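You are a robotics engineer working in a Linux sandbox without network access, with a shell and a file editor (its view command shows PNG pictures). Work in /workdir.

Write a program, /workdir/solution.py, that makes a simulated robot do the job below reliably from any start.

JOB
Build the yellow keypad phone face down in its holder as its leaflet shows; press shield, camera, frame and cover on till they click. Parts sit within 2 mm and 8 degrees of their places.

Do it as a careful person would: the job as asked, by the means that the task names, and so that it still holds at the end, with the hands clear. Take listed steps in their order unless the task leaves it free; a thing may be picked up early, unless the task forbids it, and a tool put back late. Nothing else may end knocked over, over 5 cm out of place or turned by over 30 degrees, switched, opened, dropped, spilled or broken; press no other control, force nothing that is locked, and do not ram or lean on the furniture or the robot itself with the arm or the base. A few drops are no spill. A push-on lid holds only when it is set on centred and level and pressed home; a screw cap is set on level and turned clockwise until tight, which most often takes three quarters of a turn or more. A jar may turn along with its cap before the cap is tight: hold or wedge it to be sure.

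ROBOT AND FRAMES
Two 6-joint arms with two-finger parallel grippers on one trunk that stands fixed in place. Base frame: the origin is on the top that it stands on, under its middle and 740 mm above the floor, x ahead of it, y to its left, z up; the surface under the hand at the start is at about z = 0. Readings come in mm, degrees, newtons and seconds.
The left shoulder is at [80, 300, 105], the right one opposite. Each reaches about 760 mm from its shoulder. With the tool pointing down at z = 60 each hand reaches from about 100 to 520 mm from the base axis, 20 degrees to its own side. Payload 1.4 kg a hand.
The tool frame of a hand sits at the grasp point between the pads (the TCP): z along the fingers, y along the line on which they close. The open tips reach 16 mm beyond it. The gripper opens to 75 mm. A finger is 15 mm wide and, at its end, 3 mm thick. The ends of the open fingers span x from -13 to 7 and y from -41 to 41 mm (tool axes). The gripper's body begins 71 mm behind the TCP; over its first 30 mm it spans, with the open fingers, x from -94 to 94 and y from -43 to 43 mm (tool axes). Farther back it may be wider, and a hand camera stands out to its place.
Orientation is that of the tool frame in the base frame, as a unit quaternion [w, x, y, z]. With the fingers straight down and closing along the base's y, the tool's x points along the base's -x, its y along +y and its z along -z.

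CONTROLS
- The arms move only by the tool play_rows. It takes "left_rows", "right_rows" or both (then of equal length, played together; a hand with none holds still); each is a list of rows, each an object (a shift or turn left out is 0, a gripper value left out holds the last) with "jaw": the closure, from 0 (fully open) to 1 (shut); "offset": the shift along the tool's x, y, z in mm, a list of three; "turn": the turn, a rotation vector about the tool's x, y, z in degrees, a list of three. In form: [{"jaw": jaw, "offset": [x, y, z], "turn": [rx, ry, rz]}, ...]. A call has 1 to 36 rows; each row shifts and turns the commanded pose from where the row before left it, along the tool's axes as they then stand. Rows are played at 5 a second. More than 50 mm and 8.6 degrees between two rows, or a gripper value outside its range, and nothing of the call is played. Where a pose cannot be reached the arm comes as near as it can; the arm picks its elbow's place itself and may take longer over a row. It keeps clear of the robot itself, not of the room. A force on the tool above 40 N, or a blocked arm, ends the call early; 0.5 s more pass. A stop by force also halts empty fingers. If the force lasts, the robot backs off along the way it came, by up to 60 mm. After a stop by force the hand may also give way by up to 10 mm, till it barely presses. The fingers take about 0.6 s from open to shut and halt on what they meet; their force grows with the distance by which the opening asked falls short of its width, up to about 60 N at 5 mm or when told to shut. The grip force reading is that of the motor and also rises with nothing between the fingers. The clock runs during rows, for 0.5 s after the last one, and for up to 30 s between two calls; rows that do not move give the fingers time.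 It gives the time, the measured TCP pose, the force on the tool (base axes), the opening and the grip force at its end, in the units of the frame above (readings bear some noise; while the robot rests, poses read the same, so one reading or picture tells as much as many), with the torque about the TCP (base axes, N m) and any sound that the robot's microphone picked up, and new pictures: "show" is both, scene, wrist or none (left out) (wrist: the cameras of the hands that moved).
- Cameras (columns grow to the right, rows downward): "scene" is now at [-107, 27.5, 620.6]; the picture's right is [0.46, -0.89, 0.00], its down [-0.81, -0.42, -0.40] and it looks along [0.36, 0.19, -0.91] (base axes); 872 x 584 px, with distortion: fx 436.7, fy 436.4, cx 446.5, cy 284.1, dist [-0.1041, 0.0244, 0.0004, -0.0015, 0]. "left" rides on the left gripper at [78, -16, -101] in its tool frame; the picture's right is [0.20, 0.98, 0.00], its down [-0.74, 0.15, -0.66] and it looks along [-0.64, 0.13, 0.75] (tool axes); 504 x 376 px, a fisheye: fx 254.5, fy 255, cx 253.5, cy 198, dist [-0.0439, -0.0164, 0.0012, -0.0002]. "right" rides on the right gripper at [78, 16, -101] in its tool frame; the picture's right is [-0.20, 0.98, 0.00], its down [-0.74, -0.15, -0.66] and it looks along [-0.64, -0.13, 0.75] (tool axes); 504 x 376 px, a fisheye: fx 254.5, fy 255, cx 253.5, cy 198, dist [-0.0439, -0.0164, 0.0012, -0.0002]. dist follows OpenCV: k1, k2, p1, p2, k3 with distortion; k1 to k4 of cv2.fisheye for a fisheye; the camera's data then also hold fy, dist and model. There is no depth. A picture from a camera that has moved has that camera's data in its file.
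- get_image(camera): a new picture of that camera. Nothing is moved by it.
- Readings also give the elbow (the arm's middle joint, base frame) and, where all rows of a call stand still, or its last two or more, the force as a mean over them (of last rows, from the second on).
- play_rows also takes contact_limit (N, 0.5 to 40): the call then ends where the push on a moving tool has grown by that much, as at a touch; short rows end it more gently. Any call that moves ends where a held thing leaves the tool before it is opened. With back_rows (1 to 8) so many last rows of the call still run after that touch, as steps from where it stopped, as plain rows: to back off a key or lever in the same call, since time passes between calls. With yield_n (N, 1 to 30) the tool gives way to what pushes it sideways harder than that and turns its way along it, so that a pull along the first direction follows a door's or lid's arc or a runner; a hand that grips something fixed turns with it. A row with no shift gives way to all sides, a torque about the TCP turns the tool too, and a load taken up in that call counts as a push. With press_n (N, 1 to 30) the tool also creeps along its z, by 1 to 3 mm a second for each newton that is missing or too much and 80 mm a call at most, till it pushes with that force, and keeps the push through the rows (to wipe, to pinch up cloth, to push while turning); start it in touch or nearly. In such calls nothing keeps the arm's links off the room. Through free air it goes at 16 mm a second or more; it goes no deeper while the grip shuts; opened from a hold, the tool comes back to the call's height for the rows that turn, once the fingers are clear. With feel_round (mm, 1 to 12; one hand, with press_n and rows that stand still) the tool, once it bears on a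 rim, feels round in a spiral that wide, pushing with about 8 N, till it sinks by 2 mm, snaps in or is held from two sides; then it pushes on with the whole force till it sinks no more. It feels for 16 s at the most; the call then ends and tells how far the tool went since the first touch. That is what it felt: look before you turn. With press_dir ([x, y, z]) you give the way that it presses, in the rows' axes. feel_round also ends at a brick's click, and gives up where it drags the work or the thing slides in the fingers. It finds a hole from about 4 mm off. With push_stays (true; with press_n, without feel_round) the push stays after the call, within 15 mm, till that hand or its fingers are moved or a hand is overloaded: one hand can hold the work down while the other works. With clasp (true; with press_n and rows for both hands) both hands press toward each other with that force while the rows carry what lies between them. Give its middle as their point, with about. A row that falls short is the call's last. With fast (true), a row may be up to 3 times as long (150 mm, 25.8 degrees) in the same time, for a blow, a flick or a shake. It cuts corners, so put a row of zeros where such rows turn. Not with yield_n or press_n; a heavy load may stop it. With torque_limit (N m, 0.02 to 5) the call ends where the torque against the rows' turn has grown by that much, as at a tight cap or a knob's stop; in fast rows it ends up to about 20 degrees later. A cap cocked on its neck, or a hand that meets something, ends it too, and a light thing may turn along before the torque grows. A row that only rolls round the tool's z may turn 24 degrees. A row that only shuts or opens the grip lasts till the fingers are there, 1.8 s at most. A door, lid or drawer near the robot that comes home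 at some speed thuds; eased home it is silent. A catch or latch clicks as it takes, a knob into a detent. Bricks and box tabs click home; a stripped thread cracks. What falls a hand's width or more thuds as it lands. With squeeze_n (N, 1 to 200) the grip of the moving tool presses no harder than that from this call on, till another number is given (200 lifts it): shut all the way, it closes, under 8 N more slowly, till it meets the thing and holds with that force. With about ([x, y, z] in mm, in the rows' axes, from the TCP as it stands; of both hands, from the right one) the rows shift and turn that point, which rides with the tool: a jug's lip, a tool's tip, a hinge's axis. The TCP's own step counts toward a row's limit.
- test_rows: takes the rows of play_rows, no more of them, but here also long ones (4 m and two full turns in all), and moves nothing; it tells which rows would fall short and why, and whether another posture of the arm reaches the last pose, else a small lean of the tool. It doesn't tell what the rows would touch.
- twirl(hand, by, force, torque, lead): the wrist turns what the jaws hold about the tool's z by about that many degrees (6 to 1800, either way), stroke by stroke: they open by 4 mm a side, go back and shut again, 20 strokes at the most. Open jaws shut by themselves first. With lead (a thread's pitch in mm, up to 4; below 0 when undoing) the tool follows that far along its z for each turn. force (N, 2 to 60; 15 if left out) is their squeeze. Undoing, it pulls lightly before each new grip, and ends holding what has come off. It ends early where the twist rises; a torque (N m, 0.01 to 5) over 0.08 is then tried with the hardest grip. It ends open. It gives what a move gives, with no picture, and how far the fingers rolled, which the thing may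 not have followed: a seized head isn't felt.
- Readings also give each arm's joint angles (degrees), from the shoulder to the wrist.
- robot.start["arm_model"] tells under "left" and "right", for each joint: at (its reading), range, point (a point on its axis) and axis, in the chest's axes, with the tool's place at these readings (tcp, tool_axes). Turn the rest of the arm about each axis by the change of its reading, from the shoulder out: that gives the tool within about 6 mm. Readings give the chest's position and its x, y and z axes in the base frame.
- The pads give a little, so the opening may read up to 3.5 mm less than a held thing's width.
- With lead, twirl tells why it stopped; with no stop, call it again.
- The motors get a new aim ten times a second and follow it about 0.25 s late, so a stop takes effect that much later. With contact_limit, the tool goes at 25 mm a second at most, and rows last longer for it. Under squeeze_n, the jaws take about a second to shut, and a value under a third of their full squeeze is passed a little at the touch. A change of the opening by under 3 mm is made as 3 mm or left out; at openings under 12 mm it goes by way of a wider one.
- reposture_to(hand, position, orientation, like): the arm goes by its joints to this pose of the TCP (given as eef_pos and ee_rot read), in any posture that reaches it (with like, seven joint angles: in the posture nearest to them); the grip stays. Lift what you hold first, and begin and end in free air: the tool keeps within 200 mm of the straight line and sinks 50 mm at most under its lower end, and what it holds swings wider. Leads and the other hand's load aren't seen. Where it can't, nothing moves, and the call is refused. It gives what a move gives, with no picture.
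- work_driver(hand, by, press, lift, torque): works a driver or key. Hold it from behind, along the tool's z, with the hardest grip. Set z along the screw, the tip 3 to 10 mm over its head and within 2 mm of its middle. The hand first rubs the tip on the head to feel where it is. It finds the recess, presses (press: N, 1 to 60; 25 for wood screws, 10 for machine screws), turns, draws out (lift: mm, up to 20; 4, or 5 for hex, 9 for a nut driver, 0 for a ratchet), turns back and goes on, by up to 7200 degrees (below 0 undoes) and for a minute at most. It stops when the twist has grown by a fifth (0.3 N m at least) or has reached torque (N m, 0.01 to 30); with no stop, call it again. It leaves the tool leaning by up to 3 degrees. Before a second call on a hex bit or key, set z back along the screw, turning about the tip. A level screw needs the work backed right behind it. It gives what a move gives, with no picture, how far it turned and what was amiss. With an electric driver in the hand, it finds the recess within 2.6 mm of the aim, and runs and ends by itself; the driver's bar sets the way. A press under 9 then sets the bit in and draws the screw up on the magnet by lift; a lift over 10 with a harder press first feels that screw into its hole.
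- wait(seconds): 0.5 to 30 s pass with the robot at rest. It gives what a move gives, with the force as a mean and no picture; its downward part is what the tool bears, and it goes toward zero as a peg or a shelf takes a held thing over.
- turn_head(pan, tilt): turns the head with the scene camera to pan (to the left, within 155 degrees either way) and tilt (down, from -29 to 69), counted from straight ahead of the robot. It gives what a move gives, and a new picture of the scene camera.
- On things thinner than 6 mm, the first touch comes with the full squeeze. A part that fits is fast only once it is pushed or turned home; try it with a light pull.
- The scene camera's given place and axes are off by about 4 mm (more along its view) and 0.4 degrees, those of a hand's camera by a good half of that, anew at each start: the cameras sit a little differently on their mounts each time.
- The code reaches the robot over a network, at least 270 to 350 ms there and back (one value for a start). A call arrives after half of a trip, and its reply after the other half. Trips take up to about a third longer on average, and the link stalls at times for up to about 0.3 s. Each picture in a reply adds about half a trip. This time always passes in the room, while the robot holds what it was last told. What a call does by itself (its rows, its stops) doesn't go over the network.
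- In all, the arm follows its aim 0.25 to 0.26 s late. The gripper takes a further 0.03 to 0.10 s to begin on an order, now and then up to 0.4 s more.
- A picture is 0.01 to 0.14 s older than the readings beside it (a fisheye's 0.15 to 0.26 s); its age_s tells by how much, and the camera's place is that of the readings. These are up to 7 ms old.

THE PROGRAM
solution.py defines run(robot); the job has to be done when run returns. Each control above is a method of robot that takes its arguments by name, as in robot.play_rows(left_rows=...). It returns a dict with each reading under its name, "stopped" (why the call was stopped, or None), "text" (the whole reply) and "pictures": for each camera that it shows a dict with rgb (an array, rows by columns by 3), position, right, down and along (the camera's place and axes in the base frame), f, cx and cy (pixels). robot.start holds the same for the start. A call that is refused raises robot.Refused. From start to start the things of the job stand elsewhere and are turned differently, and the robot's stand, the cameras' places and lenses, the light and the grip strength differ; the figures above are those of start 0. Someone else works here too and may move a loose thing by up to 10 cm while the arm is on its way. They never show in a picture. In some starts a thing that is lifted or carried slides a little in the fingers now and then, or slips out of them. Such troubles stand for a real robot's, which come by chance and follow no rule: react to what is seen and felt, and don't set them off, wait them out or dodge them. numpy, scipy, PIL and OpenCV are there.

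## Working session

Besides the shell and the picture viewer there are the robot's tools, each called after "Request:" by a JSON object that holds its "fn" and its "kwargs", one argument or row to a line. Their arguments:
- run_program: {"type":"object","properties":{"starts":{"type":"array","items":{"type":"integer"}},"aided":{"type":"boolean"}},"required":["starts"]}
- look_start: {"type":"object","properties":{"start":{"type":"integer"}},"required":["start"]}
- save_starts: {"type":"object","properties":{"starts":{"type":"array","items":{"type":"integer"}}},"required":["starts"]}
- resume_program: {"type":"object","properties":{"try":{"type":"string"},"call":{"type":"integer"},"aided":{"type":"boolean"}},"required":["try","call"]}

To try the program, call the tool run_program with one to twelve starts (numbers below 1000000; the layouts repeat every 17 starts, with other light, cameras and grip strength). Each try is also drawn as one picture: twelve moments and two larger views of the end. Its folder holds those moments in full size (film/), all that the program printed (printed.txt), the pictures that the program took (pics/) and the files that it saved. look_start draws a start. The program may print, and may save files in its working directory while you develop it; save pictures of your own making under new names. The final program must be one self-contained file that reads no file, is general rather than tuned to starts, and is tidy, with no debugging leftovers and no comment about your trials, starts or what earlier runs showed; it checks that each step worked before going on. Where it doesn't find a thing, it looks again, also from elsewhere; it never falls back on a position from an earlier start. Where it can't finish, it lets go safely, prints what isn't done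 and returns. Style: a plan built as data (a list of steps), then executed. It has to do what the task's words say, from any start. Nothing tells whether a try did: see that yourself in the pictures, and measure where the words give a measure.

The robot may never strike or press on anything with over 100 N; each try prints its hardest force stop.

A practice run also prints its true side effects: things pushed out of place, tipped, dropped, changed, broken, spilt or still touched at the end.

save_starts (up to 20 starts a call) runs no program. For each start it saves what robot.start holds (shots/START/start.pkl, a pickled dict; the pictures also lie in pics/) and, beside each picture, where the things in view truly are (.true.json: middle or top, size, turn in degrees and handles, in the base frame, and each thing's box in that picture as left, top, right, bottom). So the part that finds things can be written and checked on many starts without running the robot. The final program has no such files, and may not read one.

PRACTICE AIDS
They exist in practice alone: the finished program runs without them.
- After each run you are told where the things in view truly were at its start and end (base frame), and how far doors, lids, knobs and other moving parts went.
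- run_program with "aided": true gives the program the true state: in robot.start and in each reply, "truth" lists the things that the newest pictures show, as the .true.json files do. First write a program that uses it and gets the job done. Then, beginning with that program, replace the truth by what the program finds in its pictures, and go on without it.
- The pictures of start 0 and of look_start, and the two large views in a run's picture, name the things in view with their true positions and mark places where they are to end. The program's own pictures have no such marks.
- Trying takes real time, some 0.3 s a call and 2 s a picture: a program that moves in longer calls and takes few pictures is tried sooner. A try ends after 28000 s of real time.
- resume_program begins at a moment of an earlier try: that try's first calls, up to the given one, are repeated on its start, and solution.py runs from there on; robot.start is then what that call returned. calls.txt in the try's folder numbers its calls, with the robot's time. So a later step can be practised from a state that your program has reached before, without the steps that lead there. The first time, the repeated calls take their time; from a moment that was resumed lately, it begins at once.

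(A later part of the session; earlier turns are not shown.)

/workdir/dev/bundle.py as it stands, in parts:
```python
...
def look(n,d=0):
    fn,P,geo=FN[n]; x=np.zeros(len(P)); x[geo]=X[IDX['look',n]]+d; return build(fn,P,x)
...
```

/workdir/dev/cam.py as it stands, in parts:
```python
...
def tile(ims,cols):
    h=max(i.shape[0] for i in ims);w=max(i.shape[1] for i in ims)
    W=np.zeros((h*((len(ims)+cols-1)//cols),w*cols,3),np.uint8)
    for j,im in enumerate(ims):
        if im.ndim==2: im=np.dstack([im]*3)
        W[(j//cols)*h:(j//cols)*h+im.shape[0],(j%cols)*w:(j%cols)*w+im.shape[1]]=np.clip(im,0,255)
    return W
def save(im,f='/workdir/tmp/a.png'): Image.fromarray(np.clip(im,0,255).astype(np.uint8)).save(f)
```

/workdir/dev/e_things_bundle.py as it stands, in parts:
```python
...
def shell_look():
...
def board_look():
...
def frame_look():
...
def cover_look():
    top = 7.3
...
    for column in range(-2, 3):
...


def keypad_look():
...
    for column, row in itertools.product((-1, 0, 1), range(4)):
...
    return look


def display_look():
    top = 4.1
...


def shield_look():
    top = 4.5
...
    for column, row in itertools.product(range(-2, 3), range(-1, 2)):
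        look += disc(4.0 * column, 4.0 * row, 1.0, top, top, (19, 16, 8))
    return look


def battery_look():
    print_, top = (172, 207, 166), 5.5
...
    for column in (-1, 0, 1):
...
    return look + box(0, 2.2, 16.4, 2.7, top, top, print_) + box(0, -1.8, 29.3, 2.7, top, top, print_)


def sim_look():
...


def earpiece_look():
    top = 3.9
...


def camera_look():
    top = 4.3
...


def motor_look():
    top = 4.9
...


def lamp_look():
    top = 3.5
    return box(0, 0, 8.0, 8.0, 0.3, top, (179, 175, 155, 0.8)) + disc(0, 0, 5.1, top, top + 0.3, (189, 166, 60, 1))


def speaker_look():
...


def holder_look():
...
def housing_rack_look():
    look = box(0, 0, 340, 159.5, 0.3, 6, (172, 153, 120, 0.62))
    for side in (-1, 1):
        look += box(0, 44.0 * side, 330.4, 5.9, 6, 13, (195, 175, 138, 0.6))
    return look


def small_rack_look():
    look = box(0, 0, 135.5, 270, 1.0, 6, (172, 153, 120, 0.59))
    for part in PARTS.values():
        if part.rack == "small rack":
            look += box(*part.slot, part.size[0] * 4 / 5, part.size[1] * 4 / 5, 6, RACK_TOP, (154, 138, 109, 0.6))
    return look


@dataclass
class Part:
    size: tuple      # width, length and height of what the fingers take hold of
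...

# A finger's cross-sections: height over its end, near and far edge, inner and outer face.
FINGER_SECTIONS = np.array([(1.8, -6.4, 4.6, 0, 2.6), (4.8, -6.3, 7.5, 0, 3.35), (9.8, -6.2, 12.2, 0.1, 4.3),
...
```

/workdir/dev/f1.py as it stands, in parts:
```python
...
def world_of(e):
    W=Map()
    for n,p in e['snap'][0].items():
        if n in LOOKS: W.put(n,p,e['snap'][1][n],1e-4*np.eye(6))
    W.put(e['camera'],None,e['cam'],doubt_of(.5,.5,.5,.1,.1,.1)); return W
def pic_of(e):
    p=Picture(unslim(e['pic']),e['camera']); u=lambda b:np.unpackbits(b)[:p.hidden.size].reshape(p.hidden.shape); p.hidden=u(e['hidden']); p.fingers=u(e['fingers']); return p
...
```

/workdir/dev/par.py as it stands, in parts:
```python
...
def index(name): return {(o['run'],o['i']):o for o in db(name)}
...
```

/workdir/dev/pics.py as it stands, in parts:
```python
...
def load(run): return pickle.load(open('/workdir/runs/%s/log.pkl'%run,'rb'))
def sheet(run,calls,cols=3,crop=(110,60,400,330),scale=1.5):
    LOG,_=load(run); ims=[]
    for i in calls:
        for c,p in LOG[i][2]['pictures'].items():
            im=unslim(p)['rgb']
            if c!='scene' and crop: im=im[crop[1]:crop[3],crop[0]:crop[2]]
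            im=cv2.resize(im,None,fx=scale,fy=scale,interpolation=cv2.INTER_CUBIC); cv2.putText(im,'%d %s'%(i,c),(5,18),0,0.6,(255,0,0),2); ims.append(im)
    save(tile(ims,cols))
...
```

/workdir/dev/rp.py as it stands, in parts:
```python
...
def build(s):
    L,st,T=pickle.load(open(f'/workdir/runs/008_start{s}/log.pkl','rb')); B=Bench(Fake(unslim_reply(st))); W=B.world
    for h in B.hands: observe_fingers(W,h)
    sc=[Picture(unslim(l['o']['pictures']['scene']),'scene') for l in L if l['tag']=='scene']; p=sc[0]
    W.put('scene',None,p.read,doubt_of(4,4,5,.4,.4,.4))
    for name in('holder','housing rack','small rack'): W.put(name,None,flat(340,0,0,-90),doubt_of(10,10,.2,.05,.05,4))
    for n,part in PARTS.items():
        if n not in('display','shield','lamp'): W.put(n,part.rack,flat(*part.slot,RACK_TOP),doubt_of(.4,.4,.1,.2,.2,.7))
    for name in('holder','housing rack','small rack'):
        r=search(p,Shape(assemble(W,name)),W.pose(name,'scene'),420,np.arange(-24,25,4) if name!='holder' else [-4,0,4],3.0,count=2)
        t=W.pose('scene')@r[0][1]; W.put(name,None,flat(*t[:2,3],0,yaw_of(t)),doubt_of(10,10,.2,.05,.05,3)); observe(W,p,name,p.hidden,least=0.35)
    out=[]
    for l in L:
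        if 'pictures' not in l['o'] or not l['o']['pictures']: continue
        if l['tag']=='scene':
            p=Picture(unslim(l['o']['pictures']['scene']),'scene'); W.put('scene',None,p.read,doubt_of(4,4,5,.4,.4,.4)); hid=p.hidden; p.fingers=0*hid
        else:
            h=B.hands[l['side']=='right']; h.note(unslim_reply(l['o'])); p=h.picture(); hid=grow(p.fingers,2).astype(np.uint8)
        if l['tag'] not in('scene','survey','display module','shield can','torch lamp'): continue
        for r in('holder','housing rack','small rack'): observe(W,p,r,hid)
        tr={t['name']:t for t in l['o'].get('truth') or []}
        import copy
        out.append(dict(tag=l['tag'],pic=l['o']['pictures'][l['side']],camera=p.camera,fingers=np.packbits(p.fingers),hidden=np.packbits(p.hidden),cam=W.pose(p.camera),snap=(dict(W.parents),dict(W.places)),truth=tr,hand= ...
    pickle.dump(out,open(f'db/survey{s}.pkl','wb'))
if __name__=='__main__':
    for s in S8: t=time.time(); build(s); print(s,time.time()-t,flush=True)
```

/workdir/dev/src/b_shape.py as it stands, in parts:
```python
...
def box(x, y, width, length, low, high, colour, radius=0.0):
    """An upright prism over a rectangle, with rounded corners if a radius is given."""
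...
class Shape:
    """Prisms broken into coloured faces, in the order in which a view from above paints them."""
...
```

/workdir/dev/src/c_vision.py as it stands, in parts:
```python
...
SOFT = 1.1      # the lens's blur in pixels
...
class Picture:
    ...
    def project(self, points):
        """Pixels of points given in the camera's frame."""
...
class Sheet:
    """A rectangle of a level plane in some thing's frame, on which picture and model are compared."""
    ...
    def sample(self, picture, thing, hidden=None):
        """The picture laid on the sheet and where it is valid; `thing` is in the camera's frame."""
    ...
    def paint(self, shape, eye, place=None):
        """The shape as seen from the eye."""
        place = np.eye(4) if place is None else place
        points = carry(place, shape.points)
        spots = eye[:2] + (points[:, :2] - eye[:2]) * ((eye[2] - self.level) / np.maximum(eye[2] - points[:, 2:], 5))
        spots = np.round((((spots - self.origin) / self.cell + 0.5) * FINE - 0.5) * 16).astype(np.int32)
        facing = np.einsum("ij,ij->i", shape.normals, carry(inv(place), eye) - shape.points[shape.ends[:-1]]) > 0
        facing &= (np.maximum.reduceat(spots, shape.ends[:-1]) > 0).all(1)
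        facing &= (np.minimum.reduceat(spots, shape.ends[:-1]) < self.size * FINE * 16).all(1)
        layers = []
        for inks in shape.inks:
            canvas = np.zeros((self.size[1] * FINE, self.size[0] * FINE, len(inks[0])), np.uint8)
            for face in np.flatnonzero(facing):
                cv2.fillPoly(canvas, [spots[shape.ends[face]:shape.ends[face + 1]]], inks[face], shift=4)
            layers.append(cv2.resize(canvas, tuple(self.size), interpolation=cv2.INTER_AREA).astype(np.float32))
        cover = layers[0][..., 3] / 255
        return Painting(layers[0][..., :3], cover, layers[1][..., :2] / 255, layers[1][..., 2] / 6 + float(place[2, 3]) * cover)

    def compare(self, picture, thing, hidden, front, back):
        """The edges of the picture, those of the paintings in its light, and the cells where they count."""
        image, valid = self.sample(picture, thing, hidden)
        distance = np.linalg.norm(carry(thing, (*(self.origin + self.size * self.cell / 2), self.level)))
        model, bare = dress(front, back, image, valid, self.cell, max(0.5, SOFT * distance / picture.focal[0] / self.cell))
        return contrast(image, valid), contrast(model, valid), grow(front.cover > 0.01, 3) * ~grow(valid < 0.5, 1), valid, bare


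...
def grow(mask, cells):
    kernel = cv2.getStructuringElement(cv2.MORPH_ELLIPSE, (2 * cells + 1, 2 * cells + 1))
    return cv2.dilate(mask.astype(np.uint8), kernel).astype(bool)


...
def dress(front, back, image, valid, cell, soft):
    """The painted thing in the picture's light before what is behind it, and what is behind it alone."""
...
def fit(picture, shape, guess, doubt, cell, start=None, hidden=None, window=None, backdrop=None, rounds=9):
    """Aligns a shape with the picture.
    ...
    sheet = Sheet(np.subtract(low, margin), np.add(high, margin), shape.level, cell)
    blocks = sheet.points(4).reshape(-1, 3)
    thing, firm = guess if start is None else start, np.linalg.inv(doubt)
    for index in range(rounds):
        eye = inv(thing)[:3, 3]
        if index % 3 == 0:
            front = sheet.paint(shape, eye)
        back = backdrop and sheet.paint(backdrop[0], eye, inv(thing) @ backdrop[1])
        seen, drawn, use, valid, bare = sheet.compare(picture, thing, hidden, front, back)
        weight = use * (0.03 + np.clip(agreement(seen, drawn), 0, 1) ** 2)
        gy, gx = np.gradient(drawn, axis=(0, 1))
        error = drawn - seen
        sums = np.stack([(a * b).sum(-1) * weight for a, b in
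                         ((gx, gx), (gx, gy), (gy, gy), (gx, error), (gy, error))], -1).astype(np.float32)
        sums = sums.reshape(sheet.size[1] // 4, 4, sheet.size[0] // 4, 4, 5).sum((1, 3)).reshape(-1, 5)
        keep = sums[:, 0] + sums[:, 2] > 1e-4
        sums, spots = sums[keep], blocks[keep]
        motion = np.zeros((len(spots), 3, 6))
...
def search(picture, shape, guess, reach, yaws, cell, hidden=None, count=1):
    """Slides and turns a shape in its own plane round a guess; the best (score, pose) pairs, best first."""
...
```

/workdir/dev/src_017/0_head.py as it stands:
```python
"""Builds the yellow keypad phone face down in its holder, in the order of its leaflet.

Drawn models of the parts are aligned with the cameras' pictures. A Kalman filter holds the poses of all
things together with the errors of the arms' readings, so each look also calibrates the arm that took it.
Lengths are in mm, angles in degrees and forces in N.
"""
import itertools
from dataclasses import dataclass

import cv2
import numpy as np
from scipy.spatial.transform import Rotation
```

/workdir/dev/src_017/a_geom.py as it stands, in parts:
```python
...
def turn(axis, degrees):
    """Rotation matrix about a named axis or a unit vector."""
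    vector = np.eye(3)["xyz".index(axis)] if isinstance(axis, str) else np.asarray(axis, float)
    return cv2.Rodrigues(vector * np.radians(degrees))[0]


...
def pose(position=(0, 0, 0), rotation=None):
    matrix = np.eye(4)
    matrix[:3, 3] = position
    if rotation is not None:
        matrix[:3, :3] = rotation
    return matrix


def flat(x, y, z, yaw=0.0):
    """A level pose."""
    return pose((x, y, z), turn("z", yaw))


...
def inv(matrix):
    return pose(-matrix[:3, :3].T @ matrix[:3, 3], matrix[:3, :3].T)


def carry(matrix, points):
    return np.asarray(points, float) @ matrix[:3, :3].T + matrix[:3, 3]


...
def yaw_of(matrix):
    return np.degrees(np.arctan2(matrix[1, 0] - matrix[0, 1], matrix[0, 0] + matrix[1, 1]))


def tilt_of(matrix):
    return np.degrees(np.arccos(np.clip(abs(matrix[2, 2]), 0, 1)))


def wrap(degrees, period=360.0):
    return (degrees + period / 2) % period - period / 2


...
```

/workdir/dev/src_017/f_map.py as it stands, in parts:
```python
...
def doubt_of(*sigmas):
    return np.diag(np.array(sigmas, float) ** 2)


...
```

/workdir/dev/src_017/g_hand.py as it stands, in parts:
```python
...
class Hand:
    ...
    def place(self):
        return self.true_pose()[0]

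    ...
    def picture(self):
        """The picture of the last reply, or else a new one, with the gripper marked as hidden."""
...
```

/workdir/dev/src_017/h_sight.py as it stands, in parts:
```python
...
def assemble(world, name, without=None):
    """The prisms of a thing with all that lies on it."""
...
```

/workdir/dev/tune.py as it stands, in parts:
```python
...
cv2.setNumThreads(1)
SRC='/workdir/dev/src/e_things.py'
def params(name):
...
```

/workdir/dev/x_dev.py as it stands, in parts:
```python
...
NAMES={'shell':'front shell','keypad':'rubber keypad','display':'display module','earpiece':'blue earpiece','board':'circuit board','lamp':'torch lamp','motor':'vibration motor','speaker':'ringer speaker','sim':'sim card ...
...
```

```bash
cd /workdir/dev; cp e_things_bundle.py src/e_things.py; python - <<'E'
s=open('src/e_things.py').read()
a=s.index('@dataclass\nclass Part'); b=s.index("# A finger's cross-sections")
new='''def standing_look(look):
    """The look of a part that stands on a side along its x, with its top facing -y."""
    top = max(high for _, _, high, _ in look)
    prisms = []
    for outline, low, high, colour in look:
        width, height = np.ptp(outline, axis=0) * (1 if len(outline) == 4 else 0.9)
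        middle = np.ptp(look[0][0][:, 1]) / 2
        prisms += box(0, (top - low - high) / 2, width, high - low, middle - height / 2, middle + height / 2, (*colour[:3], 0.9))
    return prisms[::-1]


@dataclass
class Part:
    size: tuple             # width, length and height of what the fingers take hold of
    look: list
    tips: tuple             # least and greatest height of the finger ends over its underside when it is held
    grips: str = "x"        # the axes along which the fingers may close to put it in its seat, best first
    rack: str = None        # the rack that has a slot for it
    slot: tuple = None
    host: str = None        # what it goes into
    seat: tuple = None
    depth: float = 1.6      # how far the guides of the seat stand up round it
    play: float = 0.5       # how far it can shift in its seat
    room: float = 75.0      # the most that the fingers may open round it in its seat
    proud: float = 0.0      # how high it sits until it has clicked
    same: int = 360         # the least turn after which it is the same again
    squeeze: float = 20.0


RACK_TOP = 13.0
BIG, SMALL = "housing rack", "small rack"
PARTS = {
    "shell": Part((56, 134, 4.8), shell_look(), (0.5, 2.8), "x", BIG, (129.2, 0.3), "holder", (0, 0, 22), 2.5, play=1.0),
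    "earpiece": Part((16, 8, 3.7), earpiece_look(), (0.8, 2.2), "x", SMALL, (42.1, -111.8), "shell", (0, 55.9, 1.6), room=23, same=180),
    "keypad": Part((45, 47, 5.3), keypad_look(), (1.8, 3.6), "y", SMALL, (-35.2, -90.1), "shell", (0, -31.9, 0.2), room=56),
    "display": Part((42, 52, 3.6), display_look(), (0.0, 1.9), "x", SMALL, (-35.2, -7.9), "shell", (0, 21.1, 1.6), room=45.5),
    "board": Part((48, 125, 1.3), board_look(), (-1.5, -0.2), "x", BIG, (43, 0.3), "shell", (0, -0.1, 6.15), 2.5),
    "camera": Part((9, 9, 3.6), camera_look(), (0.8, 2.1), "x", SMALL, (42.1, -36.8), "board", (0, 53.2, 1.1), room=15, proud=1.1, same=90),
    "shield": Part((26, 18, 3.6), shield_look(), (0.0, 1.8), "yx", SMALL, (42.1, -76), "board", (7, 33.2, 1.2), proud=1.2, same=180),
    "motor": Part((7, 15, 4.2), motor_look(), (0.8, 2.4), "xy", SMALL, (42.1, 38.5), "board", (-16, 33.1, 1.1), same=180),
    "lamp": Part((8, 8, 3.5), lamp_look(), (0.6, 1.9), "x", SMALL, (42.1, 0.3), "board", (-16, 53.2, 1.1), room=15, same=90),
    "sim": Part((25, 15, 0.8), sim_look(), (-2.0, -0.6), "yx", SMALL, (42.1, 116.6), "board", (0, -10, 1.1), squeeze=12),
    "speaker": Part((22, 15, 4), speaker_look(), (0.3, 2.2), "yx", SMALL, (42.1, 78.6), "board", (2, -52, 1.1), same=180),
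    "frame": Part((56, 134, 5), frame_look(), (0.5, 2.8), "x", BIG, (-43.4, 0.2), "shell", (0, -0.1, 4.3), 2.0, proud=1.0),
    "battery": Part((38, 56, 4.9), battery_look(), (0.3, 2.8), "x", SMALL, (-35.2, 78.6), "frame", (0, -9, 4.9), 3.3),
    "cover": Part((56, 134, 7), cover_look(), (1.0, 4.0), "x", BIG, (-129.4, 0.2), "frame", (0, 0, 5.0), 3.0, proud=1.2),
}
ON_SIDE = {name: name + " on its side" for name in ("earpiece", "camera", "lamp")}
for plain, standing in ON_SIDE.items():
    width, length, height = PARTS[plain].size
    PARTS[standing] = Part((width, height, length), standing_look(PARTS[plain].look), (length / 2 - 1.5, length / 2 + 0.5))
LOOKS = {name: part.look for name, part in PARTS.items()}
LOOKS.update({"holder": holder_look(), BIG: housing_rack_look(), SMALL: small_rack_look()})
FIXTURES = ("holder", BIG, SMALL)

'''
s=s[:a]+new+s[b:]
s=s.replace('print_','ink').replace('part.rack == "small rack"','part.rack == SMALL').replace('1 / 100','0.01')
open('src/e_things.py','w').write(s)
E
sed -n 1,125p src/e_things.py; python par.py seat 2>&1 | grep -v -i "warn\|return"
```

```text
# ---------------------------------------------------------------- the things of the job
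# Each thing's frame has its origin under its middle, x across the phone and y toward the phone's top.
# A colour is red, green and blue of the top and, if given, how bright the sides are beside it.


def shell_look():
    base, yellow, floor, ridge = (172, 135, 35, 0.85), (202, 160, 42, 0.73), 1.8, 3.8
    inner = box(0, 0, 53.5, 131.3, 0, floor, base, 6.4)
    look = ring(inner, box(0, -31.8, 41.2, 43.1, 0, floor, base, 0.01))
    look += ring(box(0, 0, 55.9, 134, 0.5, 4.4, yellow, 7.5), inner) + box(0, -64.6, 16.3, 1.3, floor, 5.1, yellow)
    look += box(0, 21.8, 35.7, 44.5, floor, floor, (24, 23, 19)) + box(0, 55.9, 9.3, 1.8, floor, floor, (113, 77, 9))
    for side in (-1, 1):
        for y in (57.3, -60.3):
            look += disc(18.1 * side, y, 4.4, floor, 5.8, yellow)
            if side * y > 0:
                look += disc(18.1 * side, y, 2.8, 6, 8.6, (157, 137, 82))
        for y in (36.2, -42.0):
            look += box(25.5 * side, y, 0.9, 9.9, floor, 5.9, yellow)
    for y, width, length, leg in ((55.8, 16, 8, 2.5), (21.1, 42, 52, 6.0), (-31.8, 45, 47, 6.1)):
        look += guides(0, y, width + 1.3, length + 1.1, leg, leg, 0.7, floor, ridge, yellow)
    return look


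def board_look():
    gold, black, top, leg = (215, 190, 85), (17, 28, 19), 1.5, 2.5
    look = box(0, 0, 48.0, 125, 0.6, top, (55, 108, 66, 0.8)) + box(7.0, 33.2, 11.8, 9.6, top, 2.5, (44, 50, 40))
    for x, y, width, length in ((-16.0, 53.0, 8, 8), (0, 53.1, 9, 9), (-16.1, 33.1, 7, 15), (1.9, -52.0, 22, 15), (7.0, 33.1, 26, 18)):
        look += guides(x, y, width + 0.8, length + 0.9, leg, leg, 1.1, top, 2.9, black) + box(x, y, 4.2, 4.3, top, top, gold)
    look += guides(0, -9.9, 26.4, 15.9, 4.3, 3.9, 1.4, top, 2.8, (169, 198, 156))
    for x in (-7.1, 0):
        for row in (-1, 0, 1):
            look += box(x, -9.9 + 3.0 * row, 2.2, 1.6, top, top, gold)
    for x, y in ((18.0, 56.8), (-18.1, -60.3)):
        look += disc(x, y, 4.3, top, top, gold) + disc(x, y, 3.5, top, top, (121, 126, 87))
    return look


def frame_look():
    grey, deck, rim, top = (74, 76, 74, 0.8), (61, 63, 59, 0.55), 4.9, 9.1
    look = ring(box(0, 0, 56.4, 134, 0.7, rim, grey, 7.9), box(0, -8.9, 50.0, 60.4, 0, rim, grey, 0.01))
    look += box(0, 18.0, 50, 7.8, 4, 5.3, deck) + box(0, -35.2, 50, 7.3, 4, 5.2, deck)
    for edge, way in ((21.4, 1), (-38.3, -1)):
        (outline, *rest), = box(0, 0, 51.7, 129.7, rim, top, grey, 5.6)
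        cut = outline[:, 1] * way < 0
        outline[cut] = np.c_[np.sign(outline[cut, 0]) * outline[:, 0].max(), np.full(cut.sum(), edge)]
        look.append((outline, *rest))
    look += guides(0, -8.7, 38.9, 57.5, 7.7, 8.3, 1.1, 5, 7.8, deck)
    for column in (-1, 0, 1):
        look += box(9.6 + 3.5 * column, 21.2, 1.6, 1.0, 5.6, 8.6, (224, 198, 84))
    for column in range(-2, 3):
        look += box(1.9 + 4.0 * column, -51.7, 0.6, 10.1, top, top, (31, 33, 31))
    return look + disc(-16.2, 53.9, 6.3, top, top, (220, 220, 175)) + disc(0, 53.9, 7.9, top, top, (69, 69, 65))


def cover_look():
    top = 7.3
    look = box(0, 0, 56.0, 134, 0.6, top, (203, 160, 41, 0.78), 8.0)
    for column in range(-2, 3):
        look += box(2.0 + 4.0 * column, -51.8, 0.4, 9.9, top, top, (24, 18, 8))
    return look + disc(-16.1, 53.6, 6.1, top, top, (210, 208, 175)) + disc(0, 53.6, 7.8, top, top, (22, 22, 19))


def keypad_look():
    rubber, dark, top = (211, 208, 198, 0.5), (30, 30, 26), 5.8
    look = box(0, 0, 45.1, 46.9, 2.2, top, rubber) + disc(0, 15.8, 11.7, top, top, dark) + disc(0, 15.7, 6.3, top, top, rubber)
    for column, row in itertools.product((-1, 0, 1), range(4)):
        look += disc(12.6 * column, 5.7 - 7.5 * row, 3.9, top, top, dark)
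    return look


def display_look():
    top = 4.1
    return (box(0, 0, 41.9, 51.9, 1.8, top, (159, 157, 152, 0.6))
            + box(0, -17.5, 21.8, 17.4, top, top, (195, 105, 35)) + box(0, -10.9, 15.9, 3.5, top, top, (150, 108, 36)))


def shield_look():
    top = 4.5
    look = box(0, 0, 25.8, 17.7, 3.7, top, (162, 162, 158, 1.2))
    for column, row in itertools.product(range(-2, 3), range(-1, 2)):
        look += disc(4.0 * column, 4.0 * row, 1.0, top, top, (19, 16, 8))
    return look


def battery_look():
    ink, top = (172, 207, 166), 5.5
    look = box(0, 0, 37.7, 55.8, 1.2, top, (60, 128, 76, 0.55)) + box(0, 25.8, 38, 4.7, top, top, (26, 26, 21))
    for column in (-1, 0, 1):
        look += box(9.5 + 3.6 * column, 27.0, 2.5, 3.5, top, top, (205, 180, 78))
    return look + box(0, 2.2, 16.4, 2.7, top, top, ink) + box(0, -1.8, 29.3, 2.7, top, top, ink)


def sim_look():
    outline, top = np.array([(25, 15), (-25, 15), (-25, -15), (19.3, -15), (25, -9.4)]) / 2, 1.4
    return [(outline, 0, top, (200, 196, 180, 0.83))] + box(-7.7, 0, 7.2, 12.6, top, top, (92, 51, 103))


def earpiece_look():
    top = 3.9
    return box(0, 0, 15.8, 7.7, 0.8, top, (70, 94, 148, 0.7)) + box(0, 0, 9.0, 5.4, top, top + 0.4, (195, 195, 184))


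def camera_look():
    top = 4.3
    return box(0, 0, 8.7, 8.8, 0.5, top, (44, 41, 36, 0.9)) + disc(0, 0, 4.5, top, top + 0.3, (44, 50, 76))


def motor_look():
    top = 4.9
    return box(0, 0, 6.4, 14.5, 0.9, top, (150, 60, 46, 0.75)) + box(0, 0, 4.1, 8.7, top, top + 0.4, (185, 181, 167))


def lamp_look():
    top = 3.5
    return box(0, 0, 8.0, 8.0, 0.3, top, (179, 175, 155, 0.8)) + disc(0, 0, 5.1, top, top + 0.3, (189, 166, 60, 1))


def speaker_look():
    top, ring_top = 4.5, 5.4
    return (box(0, 0, 21.3, 14.4, 1.0, top, (50, 46, 40, 0.8)) + disc(0, 0, 12.4, top, ring_top, (176, 145, 68))
            + disc(0, 0, 6.9, ring_top, ring_top, (77, 72, 58)))


def holder_look():
    steel, bright = (184, 186, 186, 0.26), (193, 193, 193, 0.46)
shell     seat n=40 dz 0.33+-0.12 dx -0.12 dy -0.03+-0.08 | raw mean [-0.13  0.13] sd [0.36 0.39] | resid 0.16 slope [-0.05  0.47]
earpiece  seat n=25 dz 0.51+-0.13 dx -0.03 dy -0.40+-0.13 | raw mean [ 0.  -0.1] sd [0.17 0.25] | resid 0.10 slope [0.05 0.57]
keypad    seat n=31 dz 0.06+-0.12 dx 0.12 dy -0.02+-0.10 | raw mean [0.05 0.03] sd [0.23 0.2 ] | resid 0.13 slope [-0.33  0.14]
display   seat n=21 dz -0.10+-0.14 dx 0.11 dy -0.02+-0.14 | raw mean [ 0.1  -0.07] sd [0.13 0.18] | resid 0.05 slope [0.02 0.56]
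board     seat n=35 dz 0.07+-0.12 dx 0.34 dy -0.25+-0.07 | raw mean [ 0.35 -0.22] sd [0.33 0.37] | resid 0.11 slope [-0.14  0.32]
camera    seat n=31 dz -0.33+-0.13 dx -0.07 dy 0.04+-0.12 | raw mean [-0.05 -0.22] sd [0.51 0.85] | resid 0.48 slope [-0.11  0.56]
shield    seat n=40 dz 1.21+-0.08 dx 0.22 dy -0.31+-0.09 | raw mean [-0.14  0.09] sd [0.54 0.31] | resid 0.15 slope [-0.23  0.31]
motor     seat n=12 dz 0.66+-0.18 dx 0.32 dy -0.09+-0.18 | raw mean [0.28 0.36] sd [0.27 0.34] | resid 0.18 slope [0.04 0.62]
sim       seat n=11 dz 0.26+-0.13 dx -0.15 dy 0.07+-0.15 | raw mean [-0.15  0.17] sd [0.26 0.2 ] | resid 0.08 slope [-0.09  0.19]
speaker   seat n=11 dz 0.71+-0.16 dx 0.02 dy 0.18+-0.15 | raw mean [-0.15  0.39] sd [0.6  0.41] | resid 0.23 slope [-0.14  0.2 ]
frame     seat n=27 dz 0.17+-0.12 dx 0.15 dy 0.59+-0.13 | raw mean [0.17 0.77] sd [0.55 0.57] | resid 0.36 slope [-0.03  0.78]
battery   seat n=12 dz -0.09+-0.18 dx -0.01 dy 0.06+-0.18 | raw mean [ 0.01 -0.01] sd [0.21 0.11] | resid 0.09 slope [0.05 0.59]
cover     seat n=21 dz 0.08+-0.11 dx 0.07 dy 0.79+-0.13 | raw mean [0.05 0.85] sd [0.84 0.79] | resid 0.64 slope [0.07 0.65]
Traceback (most recent call last):
  File "/workdir/dev/par.py", line 26, in <module>
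    for name in sys.argv[2:] or PARTS: run(name,sys.argv[1])
                                       ~~~^^^^^^^^^^^^^^^^^^
  File "/workdir/dev/par.py", line 12, in run
    for o in db(name,[k],n,f=lambda o:o['fit'][2]>0.55 and o['fit'][3]>0.7 and int(o['run'][:3])>=14 and o['run'] not in skip):
             ~~^^^^^^^^^^^^^^^^^^^^^^^^^^^^^^^^^^^^^^^^^^^^^^^^^^^^^^^^^^^^^^^^^^^^^^^^^^^^^^^^^^^^^^^^^^^^^^^^^^^^^^^^^^^^^^^
  File "/workdir/dev/tu.py", line 6, in db
    v=pickle.load(open('/workdir/dev/db/%s.pkl'%name,'rb'))
                  ~~~~^^^^^^^^^^^^^^^^^^^^^^^^^^^^^^^^^^^^
FileNotFoundError: [Errno 2] No such file or directory: '/workdir/dev/db/earpiece on its side.pkl'
```

```bash
cd /workdir/dev; python - <<'E'
import re
def sub(f,a,b):
    s=open(f).read(); assert a in s,(f,a); open(f,'w').write(s.replace(a,b))
sub('src/e_things.py','''    top = 3.5
    return box(0, 0, 8.0, 8.0, 0.3, top''','''    top = 3.9
    return box(0, 0, 7.8, 7.8, 0.5, top''')
sub('src/c_vision.py','''layers[1][..., 2] / 6 + float(place[2, 3]) * cover)''','''layers[1][..., 2] / 6 - float(inv(place)[2, 3]) * cover)''')
sub('src/c_vision.py','''    def compare(self, picture, thing, hidden, front, back):
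        """The edges of the picture, those of the paintings in its light, and the cells where they count."""
        image, valid = self.sample(picture, thing, hidden)
''','''    def compare(self, picture, thing, hidden, front, back, ceiling=np.inf):
        """The edges of the picture, those of the paintings in its light, and the cells where they count.

        What the painting `back` shows over the ceiling hides the painting `front`.
        """
        image, valid = self.sample(picture, thing, hidden)
        if back:
            valid *= ~grow(back.heights > ceiling, 1)
''')
sub('src/c_vision.py','''        seen, drawn, use, valid, bare = sheet.compare(picture, thing, hidden, front, back)
''','''        ceiling = backdrop and shape.high[2] + 2 + np.abs((inv(backdrop[1]) @ thing)[2, :2]) @ shape.high[:2]
        seen, drawn, use, valid, bare = sheet.compare(picture, thing, hidden, front, back, ceiling)
''')
sub('src/0_head.py','import itertools\nfrom dataclasses','import copy\nimport itertools\nfrom collections import Counter\nfrom dataclasses')
E
cat > src/j_find.py <<'E'
# ---------------------------------------------------------------- finding a part that may lie anywhere

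HIGH, LOW = 110.0, 48.0     # heights of the finger ends from which the hands look for things
LEANS = [turn((np.cos(angle), np.sin(angle), 0), 22) for angle in np.radians(np.arange(0, 360, 60))]


@dataclass
class Lead:
    match: float
    posture: str            # the part's name, or that of its look on its side
    place: np.ndarray


def radius_of(name):
    return np.hypot(*PARTS[name].size[:2]) / 2


def loose_doubt(name):
    tilt = 8 if radius_of(name) > 12 else 3
    return doubt_of(4, 4, 6, tilt, tilt, 10)


def fixture_at(world, place, margin):
    """The holder or rack that a pose lies on or close by, or None."""
    gaps = {name: (np.abs((inv(world.pose(name)) @ place)[:2, 3]) - LOOKS[name][0][0].max(0)).max() for name in FIXTURES}
    name = min(gaps, key=gaps.get)
    return name if gaps[name] < margin else None


def sightings(world, picture, name, planes, reach, count):
    """Leads to where a picture shows a part, in or near some planes and within reach of their origins."""
    camera, hidden, leads = world.pose(picture.camera), grow(picture.fingers, 2).astype(np.uint8), []
    backdrops = {fixture: (Shape(assemble(world, fixture)), world.pose(fixture, picture.camera)) for fixture in FIXTURES}
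    for posture, plane in itertools.product([name] + [ON_SIDE[name]] * (name in ON_SIDE) if name in ON_SIDE else [name], planes):
        shape, radius = Shape(LOOKS[posture]), radius_of(posture)
        pixel = np.linalg.norm((camera - plane)[:3, 3]) / picture.focal[0]
        cell = max(0.8 * pixel, radius / 16)
        yaws = np.arange(0, PARTS[posture].same, min(30, np.degrees(3 * cell / radius)))
        for _, thing in search(picture, shape, inv(camera) @ plane, reach, yaws, cell, hidden, count):
            backdrop = backdrops.get(fixture_at(world, camera @ thing, radius + 5))
            found = fit(picture, shape, thing, loose_doubt(posture), 1.5 * cell, None, hidden, None, backdrop, 6)
            found = fit(picture, shape, thing, loose_doubt(posture), max(0.7 * pixel, radius / 50), found.place, hidden, None, backdrop, 6)
            leads.append(Lead(found.match * min(1.0, found.seen / 0.7), posture, camera @ found.place))
    return sorted(leads, key=lambda lead: -lead.match)
E
cat > f2.py <<'E'
from f1 import *
def job(s):
    out=[]
    for e in pickle.load(open(f'db/survey{s}.pkl','rb')):
        if e['tag']!='survey': continue
        p=pic_of(e); W=world_of(e); hid=grow(p.fingers,2).astype(np.uint8)
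        for n in NS:
            t=e['truth'].get(NAMES[n]); centre=e['hand'][:2,3]; t0=time.time()
            r=sightings(W,p,n,[flat(*centre,2)],125,4); k=[]
            vis=t and np.abs(np.array(t['centre'][:2])-centre).max()<120
            if t:
                px=p.project(carry(inv(e['cam']),t['centre'])).round().astype(int); vis=vis and (0<=px[0]<p.rgb.shape[1] and 0<=px[1]<p.rgb.shape[0]) and not (hid|p.hidden)[px[1],px[0]]
                k=[i for i,l in enumerate(r) if np.linalg.norm(l.place[:2,3]-t['centre'][:2])<12+radius_of(n)/3]
            o=[l for i,l in enumerate(r) if i not in k]
            out.append((n,s,vis,(r[k[0]].match,r[k[0]].posture,tilt_of(r[k[0]].place),t['tilt'],wrap(yaw_of(r[k[0]].place)-t['yaw'],PARTS[n].same)) if k else None,[(l.match,l.posture,l.place[:2,3].round()) for l in o],time.time()-t0))
    return out
NS=sys.argv[1:] or ('display','shield','lamp')
if __name__=='__main__':
    with mp.Pool(2) as P: R=sum(P.map(job,S8),[])
    for n in NS:
        Rn=[r for r in R if r[0]==n]; print(n,'time %.1f'%np.mean([r[5] for r in Rn]))
        for r in Rn:
            if r[2]: print('  ',r[1],r[3] and '%.2f %s tilt %.0f/%d yaw %.0f'%r[3])
        for po in {o[1] for r in Rn for o in r[4]}:
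            F=sorted([(o[0],r[1],o[2]) for r in Rn for o in r[4] if o[1]==po],key=lambda x:-x[0]); print('  false',po,' '.join('%.2f:%d%s'%f for f in F[:10]))
E
python f2.py
```

```text
display time 0.4
   0 0.90 display tilt 3/0 yaw 1
   1 0.86 display tilt 11/12 yaw -0
   1 0.84 display tilt 11/12 yaw -0
   2 None
   2 0.51 display tilt 4/23 yaw 3
   8 0.89 display tilt 11/12 yaw -0
   10 0.88 display tilt 0/0 yaw 1
   12 0.93 display tilt 0/0 yaw 0
   13 0.90 display tilt 1/0 yaw -1
   14 0.91 display tilt 1/0 yaw 1
  false display 0.76:8[ 406. -271.] 0.76:4[ 172. -202.] 0.70:13[254. 201.] 0.69:0[129. 162.] 0.65:13[ 311. -420.] 0.64:5[502. 379.] 0.62:14[324. 267.] 0.60:12[162. 264.] 0.59:10[473. -34.] 0.58:5[319. 290.]
shield time 0.5
   0 0.92 shield tilt 0/0 yaw -0
   1 0.94 shield tilt 1/0 yaw 0
   2 None
   4 0.89 shield tilt 1/0 yaw 0
   5 0.92 shield tilt 1/0 yaw 1
   6 0.88 shield tilt 4/0 yaw 0
   8 None
   10 0.97 shield tilt 7/0 yaw 0
   12 0.92 shield tilt 1/0 yaw 1
   13 0.95 shield tilt 1/0 yaw -0
   14 0.91 shield tilt 1/0 yaw 1
  false shield 0.87:4[ 217. -248.] 0.82:2[ 427. -218.] 0.82:14[336. 283.] 0.80:12[325. 313.] 0.79:3[296.  66.] 0.79:5[249. 214.] 0.78:10[ 427. -219.] 0.78:5[329. 307.] 0.77:14[353. 313.] 0.77:12[306. 212.]
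lamp time 0.6
   1 0.91 lamp tilt 0/0 yaw -4
   1 0.79 lamp tilt 1/0 yaw -5
   2 0.87 lamp tilt 1/0 yaw -4
   3 0.90 lamp tilt 0/0 yaw -6
   4 0.88 lamp tilt 1/0 yaw 1
   4 0.94 lamp tilt 1/0 yaw 0
   5 0.90 lamp tilt 0/0 yaw 2
   6 0.90 lamp tilt 1/0 yaw 1
   6 0.88 lamp tilt 0/0 yaw 1
   8 0.89 lamp tilt 1/0 yaw -7
   13 0.63 lamp tilt 1/0 yaw -2
   14 0.95 lamp on its side tilt 0/90 yaw 2
  false lamp 0.75:10[209.  39.] 0.75:12[201. 293.] 0.74:13[208.  93.] 0.72:12[211. 296.] 0.72:10[209.  62.] 0.72:0[ 224. -252.] 0.68:14[386.  23.] 0.67:12[259. 300.] 0.66:0[ 224. -225.] 0.65:10[283. 293.]
  false lamp on its side 0.94:0[ 445. -407.] 0.93:13[ 442. -404.] 0.92:8[447. 306.] 0.92:8[414. 305.] 0.92:1[512. 299.] 0.92:8[499. 306.] 0.91:8[439. 306.] 0.91:3[413. 185.] 0.91:1[506. 298.] 0.91:1[ 394. -265.]
```

```bash
cd /workdir/dev; cat > f3.py <<'E'
from f1 import *
def feats(W,p,l):
    cam=W.pose(p.camera); T=inv(cam)@l.place; shape=Shape(LOOKS[l.posture]); r=radius_of(l.posture); pixel=np.linalg.norm(T[:3,3])/p.focal[0]; cell=max(.7*pixel,r/50)
    fx=fixture_at(W,l.place,r+5); eye=inv(T)[:3,3]; m=10*cell+3; sh=Sheet(shape.low-m,shape.high+m,shape.level,cell); hid=grow(p.fingers,2).astype(np.uint8)
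    front=sh.paint(shape,eye); back=fx and sh.paint(Shape(assemble(W,fx)),eye,inv(l.place)@W.pose(fx)); image,valid=sh.sample(p,T,hid)
    if back: valid*=~grow(back.heights>shape.high[2]+2+np.abs((inv(W.pose(fx))@l.place)[2,:2])@shape.high[:2],1)
    model,bare=dress(front,back,image,valid,cell,max(.5,SOFT*pixel/cell))
    return image,valid,front.cover,front.colours,model,bare,max(.5,SOFT*pixel/cell)
def job(s):
    out=[]
    for e in pickle.load(open(f'db/survey{s}.pkl','rb')):
        if e['tag']=='scene': continue
        p=pic_of(e); W=world_of(e)
        for n in('display','shield','lamp'):
            if e['tag'] not in('survey',NAMES[n]): continue
            t=e['truth'].get(NAMES[n]); centre=e['hand'][:2,3]
            for l in sightings(W,p,n,[flat(*centre,2)],125 if e['tag']=='survey' else 70,4):
                ok=bool(t) and np.linalg.norm(l.place[:2,3]-t['centre'][:2])<9+radius_of(n)/5 and (t['tilt']>60)==('side' in l.posture)
                if ok or l.match>0.5: out.append(dict(n=n,s=s,ok=ok,match=l.match,posture=l.posture,place=l.place,tag=e['tag'],f=feats(W,p,l),truth=t))
    return out
if __name__=='__main__':
    with mp.Pool(2) as P: R=sum(P.map(job,S8),[])
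    pickle.dump(R,open('db/leads.pkl','wb'))
    ims=[]
    for po in('display','shield','lamp','lamp on its side'):
        for ok in(True,False):
            L=sorted([r for r in R if r['posture']==po and r['ok']==ok],key=lambda r:r['match']*(1 if ok else -1))[:12]
            for r in L:
                im=np.clip(np.vstack([r['f'][0]*(.5+.5*r['f'][1][...,None]),r['f'][4]]),0,255).astype(np.uint8); im=cv2.resize(im,(120,200),interpolation=cv2.INTER_CUBIC); cv2.putText(im,'%d %.2f'%(r['s'],r['match']),(2,12),0,.45,(255,0,0),1); ims.append(im)
            ims+=[np.zeros((200,120,3),np.uint8)]*(12-len(L))
    save(tile(ims,12))
E
python f3.py
```

```text
(no output)
```

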